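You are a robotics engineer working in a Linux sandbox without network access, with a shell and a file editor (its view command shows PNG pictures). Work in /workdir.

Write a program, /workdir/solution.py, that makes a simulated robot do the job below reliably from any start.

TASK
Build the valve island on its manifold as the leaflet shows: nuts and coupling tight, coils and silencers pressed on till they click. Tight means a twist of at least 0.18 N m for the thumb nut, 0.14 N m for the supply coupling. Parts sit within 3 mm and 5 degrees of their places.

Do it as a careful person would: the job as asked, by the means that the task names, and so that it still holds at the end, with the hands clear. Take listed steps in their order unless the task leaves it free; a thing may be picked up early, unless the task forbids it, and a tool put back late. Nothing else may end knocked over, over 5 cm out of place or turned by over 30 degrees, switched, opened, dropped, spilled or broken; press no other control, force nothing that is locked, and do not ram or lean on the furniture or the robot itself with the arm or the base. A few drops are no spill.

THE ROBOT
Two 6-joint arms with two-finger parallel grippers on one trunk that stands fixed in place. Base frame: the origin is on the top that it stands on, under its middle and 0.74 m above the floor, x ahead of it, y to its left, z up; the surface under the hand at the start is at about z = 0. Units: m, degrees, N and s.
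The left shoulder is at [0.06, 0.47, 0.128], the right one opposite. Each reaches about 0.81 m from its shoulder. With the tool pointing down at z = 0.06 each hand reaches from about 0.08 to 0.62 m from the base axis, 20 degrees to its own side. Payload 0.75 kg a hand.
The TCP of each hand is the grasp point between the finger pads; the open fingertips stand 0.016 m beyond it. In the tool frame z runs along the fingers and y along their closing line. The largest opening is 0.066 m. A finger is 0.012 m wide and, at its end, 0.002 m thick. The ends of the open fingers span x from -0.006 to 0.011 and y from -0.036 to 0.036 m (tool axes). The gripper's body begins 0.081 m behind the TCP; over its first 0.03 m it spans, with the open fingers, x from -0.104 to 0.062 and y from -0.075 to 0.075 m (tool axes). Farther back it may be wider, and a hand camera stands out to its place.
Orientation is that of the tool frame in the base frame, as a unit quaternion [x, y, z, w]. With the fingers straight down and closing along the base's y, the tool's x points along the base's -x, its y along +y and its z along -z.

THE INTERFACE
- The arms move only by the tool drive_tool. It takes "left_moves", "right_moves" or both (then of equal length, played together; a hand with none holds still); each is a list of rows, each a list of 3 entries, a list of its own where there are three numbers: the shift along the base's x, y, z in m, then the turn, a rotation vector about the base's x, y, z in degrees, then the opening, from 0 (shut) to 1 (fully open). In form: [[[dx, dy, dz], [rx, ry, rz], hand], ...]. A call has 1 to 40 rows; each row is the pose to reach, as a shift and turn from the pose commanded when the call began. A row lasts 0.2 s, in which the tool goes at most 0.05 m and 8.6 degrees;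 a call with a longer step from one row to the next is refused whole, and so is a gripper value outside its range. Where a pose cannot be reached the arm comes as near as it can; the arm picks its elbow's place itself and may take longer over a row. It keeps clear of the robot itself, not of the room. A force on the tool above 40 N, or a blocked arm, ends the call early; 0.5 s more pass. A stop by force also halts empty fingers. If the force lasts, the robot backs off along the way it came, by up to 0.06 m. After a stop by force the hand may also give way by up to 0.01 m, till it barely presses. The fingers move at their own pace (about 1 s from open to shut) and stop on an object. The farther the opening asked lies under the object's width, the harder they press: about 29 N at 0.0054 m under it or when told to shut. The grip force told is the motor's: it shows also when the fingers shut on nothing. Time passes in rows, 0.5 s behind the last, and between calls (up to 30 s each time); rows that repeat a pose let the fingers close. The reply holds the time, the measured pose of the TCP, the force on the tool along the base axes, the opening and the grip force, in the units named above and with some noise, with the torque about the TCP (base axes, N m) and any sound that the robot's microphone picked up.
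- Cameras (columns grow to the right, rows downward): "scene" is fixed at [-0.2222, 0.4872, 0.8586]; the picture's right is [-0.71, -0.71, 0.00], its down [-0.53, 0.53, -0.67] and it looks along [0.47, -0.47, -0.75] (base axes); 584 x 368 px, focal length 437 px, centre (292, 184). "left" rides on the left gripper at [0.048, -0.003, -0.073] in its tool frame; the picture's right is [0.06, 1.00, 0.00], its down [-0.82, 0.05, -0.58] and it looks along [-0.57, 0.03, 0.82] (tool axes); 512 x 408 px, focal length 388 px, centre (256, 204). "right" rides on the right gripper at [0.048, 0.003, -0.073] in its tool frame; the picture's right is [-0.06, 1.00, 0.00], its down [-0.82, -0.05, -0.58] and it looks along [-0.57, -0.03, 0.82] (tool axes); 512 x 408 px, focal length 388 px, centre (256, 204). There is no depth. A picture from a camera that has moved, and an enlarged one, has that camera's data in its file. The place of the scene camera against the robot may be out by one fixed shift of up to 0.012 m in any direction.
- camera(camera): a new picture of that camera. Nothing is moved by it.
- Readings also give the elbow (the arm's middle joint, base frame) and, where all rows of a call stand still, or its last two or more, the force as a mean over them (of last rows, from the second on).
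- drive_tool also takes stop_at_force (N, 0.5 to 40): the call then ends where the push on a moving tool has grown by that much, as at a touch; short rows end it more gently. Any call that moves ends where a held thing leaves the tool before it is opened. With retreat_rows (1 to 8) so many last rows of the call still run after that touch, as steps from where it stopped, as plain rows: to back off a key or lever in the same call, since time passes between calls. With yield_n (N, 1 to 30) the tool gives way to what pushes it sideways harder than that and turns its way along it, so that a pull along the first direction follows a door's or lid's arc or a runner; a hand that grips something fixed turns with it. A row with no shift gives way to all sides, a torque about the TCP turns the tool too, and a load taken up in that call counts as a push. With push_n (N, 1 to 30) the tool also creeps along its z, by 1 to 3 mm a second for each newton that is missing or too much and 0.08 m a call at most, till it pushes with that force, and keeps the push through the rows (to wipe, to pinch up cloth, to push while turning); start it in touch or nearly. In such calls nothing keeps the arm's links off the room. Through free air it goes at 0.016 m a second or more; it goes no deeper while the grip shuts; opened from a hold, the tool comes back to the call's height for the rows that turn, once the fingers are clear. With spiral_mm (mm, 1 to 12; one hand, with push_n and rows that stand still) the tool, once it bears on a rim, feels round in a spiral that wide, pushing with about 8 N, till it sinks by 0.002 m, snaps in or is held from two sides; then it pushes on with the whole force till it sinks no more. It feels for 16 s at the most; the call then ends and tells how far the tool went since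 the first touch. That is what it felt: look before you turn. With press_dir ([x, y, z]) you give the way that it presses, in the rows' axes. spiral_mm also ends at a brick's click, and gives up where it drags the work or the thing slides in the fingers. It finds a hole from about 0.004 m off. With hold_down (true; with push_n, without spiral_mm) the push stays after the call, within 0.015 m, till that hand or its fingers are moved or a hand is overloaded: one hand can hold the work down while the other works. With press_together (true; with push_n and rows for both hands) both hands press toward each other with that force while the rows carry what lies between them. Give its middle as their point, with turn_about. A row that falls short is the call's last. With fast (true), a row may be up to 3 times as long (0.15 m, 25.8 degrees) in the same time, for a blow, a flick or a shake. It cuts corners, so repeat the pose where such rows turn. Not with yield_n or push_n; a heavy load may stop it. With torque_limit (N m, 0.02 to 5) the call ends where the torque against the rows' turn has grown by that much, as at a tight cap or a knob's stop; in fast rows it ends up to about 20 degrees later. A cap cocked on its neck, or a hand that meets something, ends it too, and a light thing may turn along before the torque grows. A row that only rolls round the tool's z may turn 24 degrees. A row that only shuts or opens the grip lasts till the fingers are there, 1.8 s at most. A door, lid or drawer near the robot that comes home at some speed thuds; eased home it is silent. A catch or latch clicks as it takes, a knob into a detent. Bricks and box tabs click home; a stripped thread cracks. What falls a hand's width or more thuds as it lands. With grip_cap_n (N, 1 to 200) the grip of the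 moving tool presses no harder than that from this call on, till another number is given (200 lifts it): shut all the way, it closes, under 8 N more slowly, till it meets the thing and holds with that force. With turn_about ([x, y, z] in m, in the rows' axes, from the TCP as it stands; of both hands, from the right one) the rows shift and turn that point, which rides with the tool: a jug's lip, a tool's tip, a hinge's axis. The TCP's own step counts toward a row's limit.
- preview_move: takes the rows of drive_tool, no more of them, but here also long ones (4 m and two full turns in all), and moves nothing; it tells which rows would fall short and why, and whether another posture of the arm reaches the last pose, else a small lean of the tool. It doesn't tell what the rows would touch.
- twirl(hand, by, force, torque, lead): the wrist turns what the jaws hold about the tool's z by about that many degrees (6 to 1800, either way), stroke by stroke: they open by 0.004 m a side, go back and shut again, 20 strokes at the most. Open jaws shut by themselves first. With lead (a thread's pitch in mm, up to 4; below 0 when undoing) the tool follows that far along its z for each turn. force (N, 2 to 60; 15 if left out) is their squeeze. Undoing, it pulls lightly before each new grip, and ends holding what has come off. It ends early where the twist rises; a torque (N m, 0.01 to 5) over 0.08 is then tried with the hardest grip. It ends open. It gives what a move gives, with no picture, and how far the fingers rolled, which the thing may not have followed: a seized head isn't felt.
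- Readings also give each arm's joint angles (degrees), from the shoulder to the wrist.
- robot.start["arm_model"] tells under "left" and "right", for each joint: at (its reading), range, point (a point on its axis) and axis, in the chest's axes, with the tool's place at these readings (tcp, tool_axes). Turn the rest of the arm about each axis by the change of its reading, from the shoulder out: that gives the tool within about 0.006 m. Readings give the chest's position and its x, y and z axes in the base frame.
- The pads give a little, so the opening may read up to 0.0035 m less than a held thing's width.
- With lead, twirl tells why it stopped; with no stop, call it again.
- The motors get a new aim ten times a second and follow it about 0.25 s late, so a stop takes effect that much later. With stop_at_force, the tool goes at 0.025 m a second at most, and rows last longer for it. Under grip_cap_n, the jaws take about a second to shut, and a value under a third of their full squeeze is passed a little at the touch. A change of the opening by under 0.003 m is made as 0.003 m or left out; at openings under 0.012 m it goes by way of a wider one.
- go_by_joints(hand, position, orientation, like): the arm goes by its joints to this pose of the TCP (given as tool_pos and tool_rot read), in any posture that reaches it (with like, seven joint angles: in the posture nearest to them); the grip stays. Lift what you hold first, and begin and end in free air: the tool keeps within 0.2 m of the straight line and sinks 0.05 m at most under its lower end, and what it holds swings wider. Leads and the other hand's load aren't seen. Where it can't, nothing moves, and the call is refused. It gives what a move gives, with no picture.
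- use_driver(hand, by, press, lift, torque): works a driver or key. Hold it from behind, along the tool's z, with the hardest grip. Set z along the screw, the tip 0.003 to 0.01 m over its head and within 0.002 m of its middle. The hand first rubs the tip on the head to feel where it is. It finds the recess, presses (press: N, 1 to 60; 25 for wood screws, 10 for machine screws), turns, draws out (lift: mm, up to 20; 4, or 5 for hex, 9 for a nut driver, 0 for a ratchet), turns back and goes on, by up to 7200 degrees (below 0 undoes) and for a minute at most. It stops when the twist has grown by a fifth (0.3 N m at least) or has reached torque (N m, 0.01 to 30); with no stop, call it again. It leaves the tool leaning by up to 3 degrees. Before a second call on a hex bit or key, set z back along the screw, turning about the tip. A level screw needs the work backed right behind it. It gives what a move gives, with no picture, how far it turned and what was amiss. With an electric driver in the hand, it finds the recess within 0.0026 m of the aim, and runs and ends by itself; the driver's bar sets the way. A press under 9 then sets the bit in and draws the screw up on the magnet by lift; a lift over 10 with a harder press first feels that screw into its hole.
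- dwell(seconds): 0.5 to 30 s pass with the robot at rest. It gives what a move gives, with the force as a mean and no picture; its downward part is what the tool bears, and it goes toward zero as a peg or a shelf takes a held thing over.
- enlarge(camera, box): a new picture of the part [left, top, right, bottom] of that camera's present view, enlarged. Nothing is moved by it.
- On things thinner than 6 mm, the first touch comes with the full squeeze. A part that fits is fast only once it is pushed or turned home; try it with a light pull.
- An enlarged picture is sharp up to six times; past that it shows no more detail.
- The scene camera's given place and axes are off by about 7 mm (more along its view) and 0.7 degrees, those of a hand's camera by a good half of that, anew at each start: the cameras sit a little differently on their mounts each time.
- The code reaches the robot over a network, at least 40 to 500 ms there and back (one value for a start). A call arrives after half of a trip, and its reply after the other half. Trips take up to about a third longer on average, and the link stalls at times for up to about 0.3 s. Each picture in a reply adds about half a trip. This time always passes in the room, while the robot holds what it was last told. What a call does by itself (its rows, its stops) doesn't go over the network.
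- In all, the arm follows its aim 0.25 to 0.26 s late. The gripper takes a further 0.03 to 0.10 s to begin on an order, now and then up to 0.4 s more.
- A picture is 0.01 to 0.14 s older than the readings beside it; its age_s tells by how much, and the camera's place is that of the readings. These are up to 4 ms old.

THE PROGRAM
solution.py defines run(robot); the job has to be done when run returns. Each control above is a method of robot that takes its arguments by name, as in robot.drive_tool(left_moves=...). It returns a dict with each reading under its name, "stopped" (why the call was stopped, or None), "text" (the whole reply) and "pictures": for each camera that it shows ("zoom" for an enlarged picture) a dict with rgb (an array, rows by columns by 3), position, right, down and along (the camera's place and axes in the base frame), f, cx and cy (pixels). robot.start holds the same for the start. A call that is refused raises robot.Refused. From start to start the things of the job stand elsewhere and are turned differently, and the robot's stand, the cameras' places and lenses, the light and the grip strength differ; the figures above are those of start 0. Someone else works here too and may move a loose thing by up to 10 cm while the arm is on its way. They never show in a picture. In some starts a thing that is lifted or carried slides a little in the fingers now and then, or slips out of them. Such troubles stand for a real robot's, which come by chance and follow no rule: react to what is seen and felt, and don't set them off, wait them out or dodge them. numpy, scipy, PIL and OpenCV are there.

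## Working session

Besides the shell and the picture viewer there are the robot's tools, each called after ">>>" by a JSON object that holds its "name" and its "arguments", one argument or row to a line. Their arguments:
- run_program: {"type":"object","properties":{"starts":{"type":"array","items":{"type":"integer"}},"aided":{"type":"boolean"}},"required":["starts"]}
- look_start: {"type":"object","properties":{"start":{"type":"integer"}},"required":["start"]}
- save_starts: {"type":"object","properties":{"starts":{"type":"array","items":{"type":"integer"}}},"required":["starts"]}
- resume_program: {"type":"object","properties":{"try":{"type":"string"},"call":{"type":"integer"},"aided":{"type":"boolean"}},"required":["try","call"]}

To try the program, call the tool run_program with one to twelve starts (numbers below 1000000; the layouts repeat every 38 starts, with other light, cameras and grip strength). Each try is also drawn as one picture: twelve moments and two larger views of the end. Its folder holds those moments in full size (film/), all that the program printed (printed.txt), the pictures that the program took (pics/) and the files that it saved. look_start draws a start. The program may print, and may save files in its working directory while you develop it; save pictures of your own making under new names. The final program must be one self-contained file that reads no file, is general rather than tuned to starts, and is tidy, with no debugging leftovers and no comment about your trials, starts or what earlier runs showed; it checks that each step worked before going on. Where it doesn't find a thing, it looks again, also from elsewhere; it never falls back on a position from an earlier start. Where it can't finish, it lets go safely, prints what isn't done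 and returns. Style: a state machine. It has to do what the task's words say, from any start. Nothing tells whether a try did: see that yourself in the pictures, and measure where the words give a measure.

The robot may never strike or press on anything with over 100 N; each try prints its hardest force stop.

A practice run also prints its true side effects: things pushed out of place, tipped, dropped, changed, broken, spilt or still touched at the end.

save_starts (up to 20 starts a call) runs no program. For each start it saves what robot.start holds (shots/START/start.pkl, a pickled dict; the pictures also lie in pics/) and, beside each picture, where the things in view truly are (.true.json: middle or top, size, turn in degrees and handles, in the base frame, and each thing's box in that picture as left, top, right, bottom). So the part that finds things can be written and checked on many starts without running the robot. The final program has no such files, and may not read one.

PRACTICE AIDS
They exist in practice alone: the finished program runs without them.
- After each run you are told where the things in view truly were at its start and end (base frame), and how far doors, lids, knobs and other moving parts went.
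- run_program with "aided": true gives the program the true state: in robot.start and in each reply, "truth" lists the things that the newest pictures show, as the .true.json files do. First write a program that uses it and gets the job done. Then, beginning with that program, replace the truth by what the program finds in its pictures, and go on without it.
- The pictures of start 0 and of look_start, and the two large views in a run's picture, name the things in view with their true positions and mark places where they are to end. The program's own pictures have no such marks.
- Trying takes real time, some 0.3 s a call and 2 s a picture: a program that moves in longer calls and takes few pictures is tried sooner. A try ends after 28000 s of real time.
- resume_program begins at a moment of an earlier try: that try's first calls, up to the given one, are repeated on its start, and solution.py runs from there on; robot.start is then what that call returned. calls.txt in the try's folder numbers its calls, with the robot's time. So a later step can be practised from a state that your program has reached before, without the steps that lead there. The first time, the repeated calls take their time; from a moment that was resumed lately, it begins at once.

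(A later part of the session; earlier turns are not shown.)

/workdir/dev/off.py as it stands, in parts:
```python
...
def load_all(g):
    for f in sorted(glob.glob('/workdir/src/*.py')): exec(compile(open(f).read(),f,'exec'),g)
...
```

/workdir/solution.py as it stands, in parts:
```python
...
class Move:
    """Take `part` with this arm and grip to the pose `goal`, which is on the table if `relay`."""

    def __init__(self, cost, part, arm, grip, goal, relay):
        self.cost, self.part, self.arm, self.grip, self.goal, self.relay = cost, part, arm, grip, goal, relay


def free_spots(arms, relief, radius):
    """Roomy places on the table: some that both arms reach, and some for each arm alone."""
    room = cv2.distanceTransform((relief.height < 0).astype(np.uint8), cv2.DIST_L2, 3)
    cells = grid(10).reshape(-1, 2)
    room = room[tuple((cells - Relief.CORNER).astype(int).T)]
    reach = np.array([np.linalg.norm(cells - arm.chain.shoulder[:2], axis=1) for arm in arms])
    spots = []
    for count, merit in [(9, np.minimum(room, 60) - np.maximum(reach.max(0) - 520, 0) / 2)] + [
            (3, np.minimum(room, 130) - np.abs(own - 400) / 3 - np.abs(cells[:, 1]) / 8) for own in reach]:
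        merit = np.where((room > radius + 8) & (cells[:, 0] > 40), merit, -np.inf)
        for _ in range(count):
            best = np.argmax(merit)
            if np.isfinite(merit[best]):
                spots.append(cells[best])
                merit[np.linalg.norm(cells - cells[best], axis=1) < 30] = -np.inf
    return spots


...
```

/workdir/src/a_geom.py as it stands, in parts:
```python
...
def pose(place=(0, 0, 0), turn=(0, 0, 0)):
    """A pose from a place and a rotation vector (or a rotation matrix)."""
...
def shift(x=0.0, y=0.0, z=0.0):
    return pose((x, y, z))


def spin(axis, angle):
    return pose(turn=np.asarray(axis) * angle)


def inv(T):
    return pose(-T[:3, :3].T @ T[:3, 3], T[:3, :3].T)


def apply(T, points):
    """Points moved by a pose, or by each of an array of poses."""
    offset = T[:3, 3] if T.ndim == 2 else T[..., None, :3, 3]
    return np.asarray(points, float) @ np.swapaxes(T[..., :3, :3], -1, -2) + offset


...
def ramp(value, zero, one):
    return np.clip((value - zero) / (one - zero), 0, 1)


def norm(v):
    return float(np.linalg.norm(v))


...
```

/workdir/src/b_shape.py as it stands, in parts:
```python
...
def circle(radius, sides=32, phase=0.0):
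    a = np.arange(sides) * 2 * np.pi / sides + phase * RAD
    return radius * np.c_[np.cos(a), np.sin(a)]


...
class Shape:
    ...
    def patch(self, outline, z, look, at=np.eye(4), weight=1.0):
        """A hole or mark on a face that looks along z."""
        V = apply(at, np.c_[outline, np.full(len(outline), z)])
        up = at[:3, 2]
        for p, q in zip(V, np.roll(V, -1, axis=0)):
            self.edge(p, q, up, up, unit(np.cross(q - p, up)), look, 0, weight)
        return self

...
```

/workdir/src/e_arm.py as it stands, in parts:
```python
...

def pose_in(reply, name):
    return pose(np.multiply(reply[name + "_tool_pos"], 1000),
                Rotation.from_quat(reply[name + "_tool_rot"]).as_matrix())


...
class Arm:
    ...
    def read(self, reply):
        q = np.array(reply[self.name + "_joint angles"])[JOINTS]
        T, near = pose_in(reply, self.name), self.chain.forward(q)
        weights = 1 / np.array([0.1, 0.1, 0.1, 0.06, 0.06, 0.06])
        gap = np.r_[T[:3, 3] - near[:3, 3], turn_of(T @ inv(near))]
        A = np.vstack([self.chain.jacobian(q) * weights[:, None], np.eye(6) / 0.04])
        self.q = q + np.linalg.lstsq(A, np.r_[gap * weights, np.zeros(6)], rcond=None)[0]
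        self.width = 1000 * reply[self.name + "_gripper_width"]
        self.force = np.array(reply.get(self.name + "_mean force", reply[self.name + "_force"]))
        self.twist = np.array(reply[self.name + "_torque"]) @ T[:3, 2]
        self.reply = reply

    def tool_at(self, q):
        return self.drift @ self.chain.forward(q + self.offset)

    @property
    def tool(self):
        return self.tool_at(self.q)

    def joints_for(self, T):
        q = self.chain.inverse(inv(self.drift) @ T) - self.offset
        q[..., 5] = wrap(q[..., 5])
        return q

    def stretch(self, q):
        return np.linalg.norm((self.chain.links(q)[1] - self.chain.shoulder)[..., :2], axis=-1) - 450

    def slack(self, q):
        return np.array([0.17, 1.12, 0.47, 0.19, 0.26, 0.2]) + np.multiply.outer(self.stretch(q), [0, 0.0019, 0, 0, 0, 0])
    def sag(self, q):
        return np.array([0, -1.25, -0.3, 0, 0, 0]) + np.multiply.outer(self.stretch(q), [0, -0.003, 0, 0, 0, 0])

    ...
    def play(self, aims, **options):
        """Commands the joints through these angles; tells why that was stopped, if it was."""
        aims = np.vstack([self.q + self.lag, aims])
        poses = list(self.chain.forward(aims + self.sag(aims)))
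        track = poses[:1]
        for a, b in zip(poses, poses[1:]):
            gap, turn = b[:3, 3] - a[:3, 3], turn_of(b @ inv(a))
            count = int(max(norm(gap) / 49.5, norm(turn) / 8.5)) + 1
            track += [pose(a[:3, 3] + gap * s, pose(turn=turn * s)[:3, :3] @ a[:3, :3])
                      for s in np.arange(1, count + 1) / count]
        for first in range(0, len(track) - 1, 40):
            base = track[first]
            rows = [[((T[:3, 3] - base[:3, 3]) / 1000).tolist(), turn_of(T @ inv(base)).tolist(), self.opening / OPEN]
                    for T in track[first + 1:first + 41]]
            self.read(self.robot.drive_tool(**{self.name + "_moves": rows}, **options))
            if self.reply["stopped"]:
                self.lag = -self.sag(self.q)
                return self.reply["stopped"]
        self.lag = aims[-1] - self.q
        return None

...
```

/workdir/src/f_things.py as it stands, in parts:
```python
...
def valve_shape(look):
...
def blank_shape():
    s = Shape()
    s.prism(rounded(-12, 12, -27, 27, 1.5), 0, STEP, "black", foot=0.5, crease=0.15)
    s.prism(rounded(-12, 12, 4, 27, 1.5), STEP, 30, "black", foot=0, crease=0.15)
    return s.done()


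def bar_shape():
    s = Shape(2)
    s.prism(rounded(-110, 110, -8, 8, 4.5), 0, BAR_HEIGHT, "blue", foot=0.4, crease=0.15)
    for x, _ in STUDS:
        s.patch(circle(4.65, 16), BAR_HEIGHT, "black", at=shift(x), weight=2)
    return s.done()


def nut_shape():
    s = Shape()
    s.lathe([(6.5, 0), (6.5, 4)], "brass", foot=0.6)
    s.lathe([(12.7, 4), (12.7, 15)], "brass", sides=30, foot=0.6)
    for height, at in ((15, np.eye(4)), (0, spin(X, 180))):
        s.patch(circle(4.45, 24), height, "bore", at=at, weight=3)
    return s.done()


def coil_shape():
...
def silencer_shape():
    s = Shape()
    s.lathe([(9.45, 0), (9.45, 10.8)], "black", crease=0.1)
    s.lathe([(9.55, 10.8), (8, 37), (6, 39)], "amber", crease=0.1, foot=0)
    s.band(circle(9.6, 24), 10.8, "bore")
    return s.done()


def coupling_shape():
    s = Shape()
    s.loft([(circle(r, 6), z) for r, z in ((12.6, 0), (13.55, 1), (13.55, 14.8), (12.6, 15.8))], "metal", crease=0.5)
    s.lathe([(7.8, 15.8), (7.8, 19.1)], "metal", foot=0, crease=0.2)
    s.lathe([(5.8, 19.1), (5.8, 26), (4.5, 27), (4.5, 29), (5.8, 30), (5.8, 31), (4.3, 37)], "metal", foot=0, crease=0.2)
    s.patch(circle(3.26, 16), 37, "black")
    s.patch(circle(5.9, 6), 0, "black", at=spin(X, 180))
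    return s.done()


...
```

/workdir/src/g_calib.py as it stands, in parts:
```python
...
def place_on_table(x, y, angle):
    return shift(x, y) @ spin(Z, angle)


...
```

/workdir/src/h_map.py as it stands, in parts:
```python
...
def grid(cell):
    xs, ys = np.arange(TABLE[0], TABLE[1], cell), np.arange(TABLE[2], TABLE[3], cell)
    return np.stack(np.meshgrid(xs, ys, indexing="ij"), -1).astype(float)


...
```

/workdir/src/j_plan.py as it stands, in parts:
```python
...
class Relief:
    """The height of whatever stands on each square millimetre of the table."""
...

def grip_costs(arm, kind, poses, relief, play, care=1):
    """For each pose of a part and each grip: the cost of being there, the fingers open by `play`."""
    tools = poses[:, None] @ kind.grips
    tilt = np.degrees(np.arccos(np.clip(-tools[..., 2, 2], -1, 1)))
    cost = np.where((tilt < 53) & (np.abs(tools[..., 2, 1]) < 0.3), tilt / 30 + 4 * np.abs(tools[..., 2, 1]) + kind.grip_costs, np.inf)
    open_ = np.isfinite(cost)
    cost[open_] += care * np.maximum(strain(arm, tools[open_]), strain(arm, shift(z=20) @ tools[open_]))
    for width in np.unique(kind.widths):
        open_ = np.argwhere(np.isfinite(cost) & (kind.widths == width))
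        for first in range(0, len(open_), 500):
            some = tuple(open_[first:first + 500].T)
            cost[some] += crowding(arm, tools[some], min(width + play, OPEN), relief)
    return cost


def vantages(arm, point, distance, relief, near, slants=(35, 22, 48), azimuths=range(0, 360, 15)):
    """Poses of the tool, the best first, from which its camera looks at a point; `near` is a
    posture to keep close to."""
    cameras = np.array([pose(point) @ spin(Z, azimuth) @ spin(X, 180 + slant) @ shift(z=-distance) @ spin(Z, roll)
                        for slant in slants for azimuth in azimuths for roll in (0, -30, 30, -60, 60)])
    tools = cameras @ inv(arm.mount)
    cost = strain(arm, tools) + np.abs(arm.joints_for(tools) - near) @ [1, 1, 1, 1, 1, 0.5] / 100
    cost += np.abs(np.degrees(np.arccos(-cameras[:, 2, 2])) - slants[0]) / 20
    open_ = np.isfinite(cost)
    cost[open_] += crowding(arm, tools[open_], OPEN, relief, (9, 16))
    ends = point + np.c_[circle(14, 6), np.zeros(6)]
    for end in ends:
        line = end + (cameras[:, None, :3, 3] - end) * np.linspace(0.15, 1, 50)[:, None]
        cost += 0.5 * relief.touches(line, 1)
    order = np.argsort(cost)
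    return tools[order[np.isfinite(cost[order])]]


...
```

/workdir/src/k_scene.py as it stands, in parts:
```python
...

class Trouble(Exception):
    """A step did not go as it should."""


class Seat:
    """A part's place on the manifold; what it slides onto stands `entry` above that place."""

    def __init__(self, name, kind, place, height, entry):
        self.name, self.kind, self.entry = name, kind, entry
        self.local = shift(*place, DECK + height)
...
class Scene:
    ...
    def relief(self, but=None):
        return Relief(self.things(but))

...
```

View /workdir/dev/a.png

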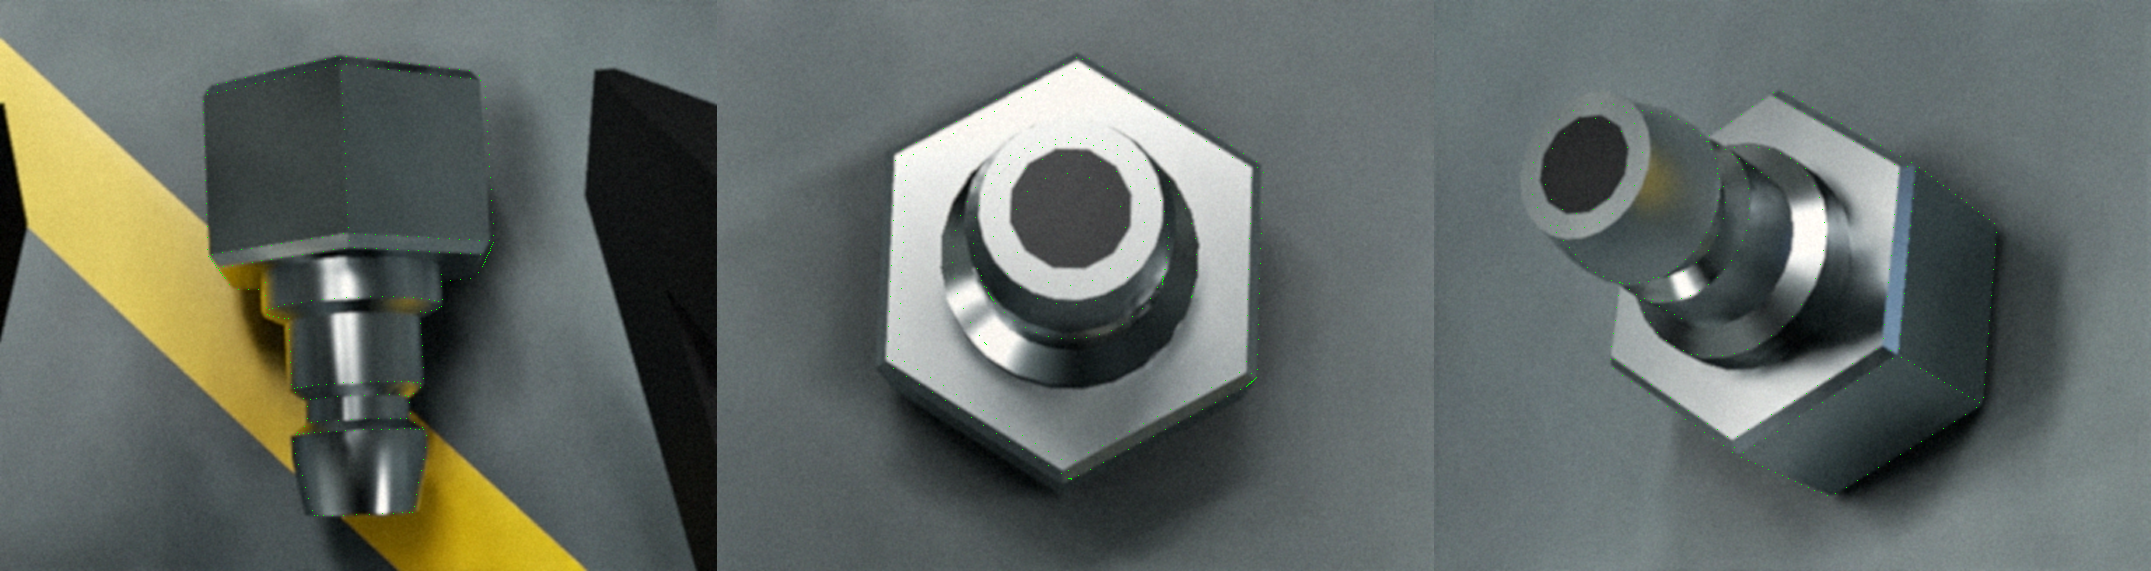

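```bash
cd /workdir; cp -r src dev/src_ctx4
python3 - <<'E'
import re
def sub(f,a,b,n=1):
    s=open(f).read(); assert a in s,(f,a); open(f,'w').write(s.replace(a,b) if n==0 else s.replace(a,b,n))
f='src/f_things.py'
sub(f,'(12.7, 4), (12.7, 15)','(13, 4), (13, 15)')
sub(f,'((12.6, 0), (13.55, 1), (13.55, 14.8), (12.6, 15.8))','((12.95, 0), (13.86, 1), (13.86, 14.8), (12.95, 15.8))')
sub(f,'[(7.8, 15.8), (7.8, 19.1)]','[(7.8, 15.8), (7.8, 19.1), (5.8, 20.2)]')
sub(f,'[(5.8, 19.1), (5.8, 26), (4.5, 27), (4.5, 29), (5.8, 30), (5.8, 31), (4.3, 37)]','[(5.8, 20.2), (5.8, 26), (4.5, 27), (4.5, 29), (5.8, 30), (5.8, 31), (4.5, 37)]')
sub(f,'s.patch(circle(3.26, 16), 37, "black")','s.patch(circle(3, 12), 37, "black")')
f='src/e_arm.py'
sub(f,'''def pose_in(reply''','''class Trouble(Exception):
    """A step did not go as it should."""


class Dropped(Trouble):
    """The part is no longer in the hand."""


def pose_in(reply''')
sub(f,'''                self.lag = -self.sag(self.q)
                return''','''                self.lag = -self.sag(self.q)
                if "left the tool" in self.reply["stopped"]:
                    raise Dropped(f"the part slipped out of the {self.name} hand")
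                return''')
sub(f,'''        self.force = np.array(reply.get(self.name + "_mean force", reply[self.name + "_force"]))
        self.twist = np.array(reply[self.name + "_torque"]) @ T[:3, 2]
''','''        self.twist = -np.array(reply[self.name + "_torque"]) @ T[:3, 2]    # against a clockwise roll
''')
sub(f,'''    def joints_for(self, T):''','''    @property
    def rolled(self):
        """The wrist's roll, clockwise as seen from behind the hand."""
        return self.chain.hand * self.q[5]

    def joints_for(self, T):''')
f='src/k_scene.py'
sub(f,'''class Trouble(Exception):
    """A step did not go as it should."""


''','')
E
cat > src/f_zkinds.py <<'E'


# ---------------------------------------------------------------------------------------------
# The kinds of parts: how each can lie and how it can be gripped.
# ---------------------------------------------------------------------------------------------

TIP = 15.2
TILTS = [0, 180] + [side * tilt for tilt in (15, 30, 42, 48, 54, 60, 75, 90, 105, 120, 132, 138, 150, 165) for side in (1, -1)]


def grips(centre, closing, width, depth, cost=0.0, tilts=TILTS, pad=3.0):
    """Grips (tool's pose, width, cost) round a centre, with the fingertips `depth` beyond it."""
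    down = -Z if abs(closing[2]) < 0.5 else Y
    return [(pose(centre, np.c_[np.cross(y, down), y, down]) @ spin(Y, tilt) @ shift(-pad, 0, depth - TIP), width, cost)
            for y in (closing, -closing) for tilt in tilts]


def round_grips(height, width, depth, step, first=0, **options):
    return [grip for angle in range(first, 180, step)
            for grip in grips((0, 0, height), spin(Z, angle)[:3, 0], width, depth, **options)]


def resting(shape, turn):
    """The shape, turned so, on the table with its middle over the origin."""
    T = turn @ pose(-shape.middle)
    return shift(z=-apply(T, shape.corners)[:, 2].min()) @ T


class Kind:
    """A kind of part. It looks the same again after a turn by `period` degrees, is made fast by
    `fixing`, and goes onto its seat with the tool leaning by `lean` at most. It is laid out in one
    of the `usual` turns, and may also lie in the `fallen` ones."""

    def __init__(self, name, shape, ways_to_grip, fixing, usual, fallen, period=360, lean=0, tight=0.0):
        self.name, self.shape, self.fixing, self.period, self.lean, self.tight = name, shape, fixing, period, lean, tight
        self.round = period < 90
        self.rests = [resting(shape, turn) for turn in usual + fallen]
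        self.usual = self.rests[:len(usual)]
        self.grips, self.widths, self.grip_costs = (np.array(column) for column in zip(*ways_to_grip))


VALVE_GRIPS = grips((0, 4, 25), X, 24, 7) + grips((0, 0, 13), Y, 54, 6, cost=0.3)
BLANK_GRIPS = grips((0, 2, 17), X, 24, 5) + grips((0, 0, 13), Y, 54, 6, cost=0.3)
# The bar is held with its shorter end away from the camera, where the camera sees that end's hole.
BAR_GRIPS = [grip for x in (-19, 19) for grip in grips((x, 0, 6), Y, 16, 3.5, tilts=[0, 180, 12, -12]) if inv(grip[0])[0, 3] > 0]
COIL_GRIPS = grips((0, 0, 20), X, 24, 6) + grips((0, 0, 14), X, 24, 5, cost=1) + grips((0, 0, 14), Z, 28, 4, cost=1)
SILENCER_GRIPS = round_grips(26, 17.4, 6, 30, tilts=TILTS[:4]) + round_grips(20, 18, 4.5, 30, tilts=TILTS[4:])
# What is screwed on is held on the wrist's axis.
NUT_GRIPS = round_grips(10, 26, 5.5, 30, tilts=[0], pad=0) + round_grips(9.5, 26, 4.5, 30, tilts=TILTS[1:])
COUPLING_GRIPS = round_grips(11, 26, 5, 60, tilts=[0], pad=0) + round_grips(9, 26, 5, 60, 30, tilts=TILTS[2:])

UPRIGHT, INVERTED = np.eye(4), spin(X, 180)
SIDEWAYS = [spin(axis, angle) for axis in (Y, X) for angle in (90, -90)]
SILVER = Kind("silver valve", valve_shape("white"), VALVE_GRIPS, "set", [UPRIGHT], SIDEWAYS + [spin(X, 133)], lean=30)
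RED = Kind("red valve", valve_shape("red"), VALVE_GRIPS, "set", [UPRIGHT], SIDEWAYS + [spin(X, 133)], lean=30)
BLANK = Kind("blanking block", blank_shape(), BLANK_GRIPS, "set", [UPRIGHT], SIDEWAYS + [spin(X, 165.5)], lean=30)
BAR = Kind("clamp bar", bar_shape(), BAR_GRIPS, "set", [UPRIGHT], [], period=180, lean=15)
NUT = Kind("thumb nut", nut_shape(), NUT_GRIPS, "screw", [UPRIGHT], [INVERTED, spin(Y, 90)], period=12, tight=0.18)
COIL = Kind("coil", coil_shape(), COIL_GRIPS, "snap", [UPRIGHT], SIDEWAYS + [INVERTED], lean=15)
SILENCER = Kind("silencer", silencer_shape(), SILENCER_GRIPS, "snap", [spin(Y, 93.4), UPRIGHT], [], period=15)
COUPLING = Kind("supply coupling", coupling_shape(), COUPLING_GRIPS, "screw", [spin(Y, 90), UPRIGHT], [spin(Y, 107)], period=60, tight=0.14)
COUPLING.rests[0][2, 3], COUPLING.rests[2][2, 3] = 12.0, 16.4    # it lies a little lower than its corners tell
SMALL_KINDS = [SILVER, RED, BLANK, NUT, COIL, SILENCER, COUPLING]
E
cat > src/m_moves.py <<'E'


# ---------------------------------------------------------------------------------------------
# Choosing the next move: straight to the seat, or by way of the table, to change arm or grip.
# ---------------------------------------------------------------------------------------------

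PICK_PLAY, SEAT_PLAY, TURN_PLAY = 14, 4, 6
RELAY_COST = 3.0


class Move:
    """Take `part` with this arm and grip to the pose `goal`, which is on the table if `relay`."""

    def __init__(self, cost, part, arm, grip, goal, relay):
        self.cost, self.part, self.arm, self.grip, self.goal, self.relay = cost, part, arm, grip, goal, relay


def free_spots(arms, relief, radius):
    """Roomy places on the table: some that both arms reach, and some for each arm alone."""
    room = cv2.distanceTransform((relief.height < 0).astype(np.uint8), cv2.DIST_L2, 3)
    cells = grid(10).reshape(-1, 2)
    room = room[tuple((cells - Relief.CORNER).astype(int).T)]
    reach = np.array([np.linalg.norm(cells - arm.chain.shoulder[:2], axis=1) for arm in arms])
    spots = []
    for count, merit in [(9, np.minimum(room, 60) - np.maximum(reach.max(0) - 520, 0) / 2)] + [
            (3, np.minimum(room, 130) - np.abs(own - 400) / 3 - np.abs(cells[:, 1]) / 8) for own in reach]:
        merit = np.where((room > radius + 8) & (cells[:, 0] > 40), merit, -np.inf)
        for _ in range(count):
            best = np.argmax(merit)
            if np.isfinite(merit[best]):
                spots.append(cells[best])
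                merit[np.linalg.norm(cells - cells[best], axis=1) < 30] = -np.inf
    return spots


class Moves:
    """The costs, by arm and grip, of bringing a part to its seat."""

    def __init__(self, scene, seat, part):
        self.arms, self.part, self.relief = scene.arms, part, scene.relief(but=part)
        self.goals = seat.poses(scene.manifold)
        self.at_seat = self.costs(self.goals, SEAT_PLAY, care=3)
        self.at_seat[..., lean_of(part.kind.grips) > part.kind.lean + 1] = np.inf
        self.finish = self.at_seat.min(1)

    def costs(self, poses, play, care=1):
        return np.array([grip_costs(arm, self.part.kind, poses, self.relief, play, care) for arm in self.arms])

    def relays(self):
        """Poses on the table, and the cost of going on to the seat from setting the part down there."""
        kind = self.part.kind
        rests = kind.rests if self.part.fallen else kind.usual
        stops = np.array([place_on_table(*spot, angle) @ rest for spot in free_spots(self.arms, self.relief, kind.shape.radius)
                          for angle in range(0, 360, 30) for rest in rests])
        at_stop, onward = self.costs(stops, PICK_PLAY), self.finish
        for _ in range(4):
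            via = at_stop + (at_stop + onward[:, None]).min((0, 2))[:, None] + RELAY_COST
            onward = np.minimum(self.finish, via.min(1))
        return stops, via

    def best(self):
        pick = self.costs(self.part.T[None], PICK_PLAY)[:, 0]
        ways = [(self.goals, self.at_seat, False)]
        if (pick + self.finish).min() > RELAY_COST:
            ways.append((*self.relays(), True))
        moves = []
        for poses, costs, relay in ways:
            total = pick[:, None] + costs
            a, goal, grip = np.unravel_index(np.argmin(total), total.shape)
            moves.append(Move(total.min(), self.part, self.arms[a], grip, poses[goal], relay))
        return min(moves, key=lambda move: move.cost)

    def place_to_put_down(self, arm, grip):
        stops, via = self.relays()
        costs = via[self.arms.index(arm), :, grip]
        if np.isinf(costs.min()):
            raise Trouble(f"no place to put the {self.part.kind.name} down")
        return stops[np.argmin(costs)]
E
python3 - <<'E'
def sub(f,a,b,n=1):
    s=open(f).read(); assert a in s,(f,a); open(f,'w').write(s.replace(a,b) if n==0 else s.replace(a,b,n))
f='/workdir/src/j_plan.py'
sub(f,'''def grip_costs(arm''','''def lean_of(tools):
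    """How far tools lean from pointing straight down."""
    return np.degrees(np.arccos(np.clip(-tools[..., 2, 2], -1, 1)))


def grip_costs(arm''')
sub(f,'''    tilt = np.degrees(np.arccos(np.clip(-tools[..., 2, 2], -1, 1)))
    cost = np.where((tilt < 53) & (np.abs(tools[..., 2, 1]) < 0.3), tilt / 30 + 4 * np.abs(tools[..., 2, 1]) + kind.grip_costs, np.inf)''',
'''    lean, skew = lean_of(tools), np.abs(tools[..., 2, 1])
    cost = np.where((lean < 55) & (skew < 0.3), lean / 30 + ramp(lean, 50, 55) + 4 * skew + kind.grip_costs, np.inf)''')
sub(f,'''    cost += np.abs(np.degrees(np.arccos(-cameras[:, 2, 2])) - slants[0]) / 20
''','''    cost += np.abs(lean_of(cameras) - slants[0]) / 20
''')
E
cd dev; python3 - <<'E'
from off import *
load_all(globals())
for r in COUPLING.rests: print(apply(r,COUPLING.shape.middle), apply(r,COUPLING.shape.corners)[:,2].min())
print(apply(SILENCER.rests[0],SILENCER.shape.middle))
E
```

```text
[ 0.  0. 12.] -1.8599999999999994
[ 0.   0.  18.5] 0.0
[ 0.    0.   10.99] -1.1814851475441763
[0.   0.   9.02]
```

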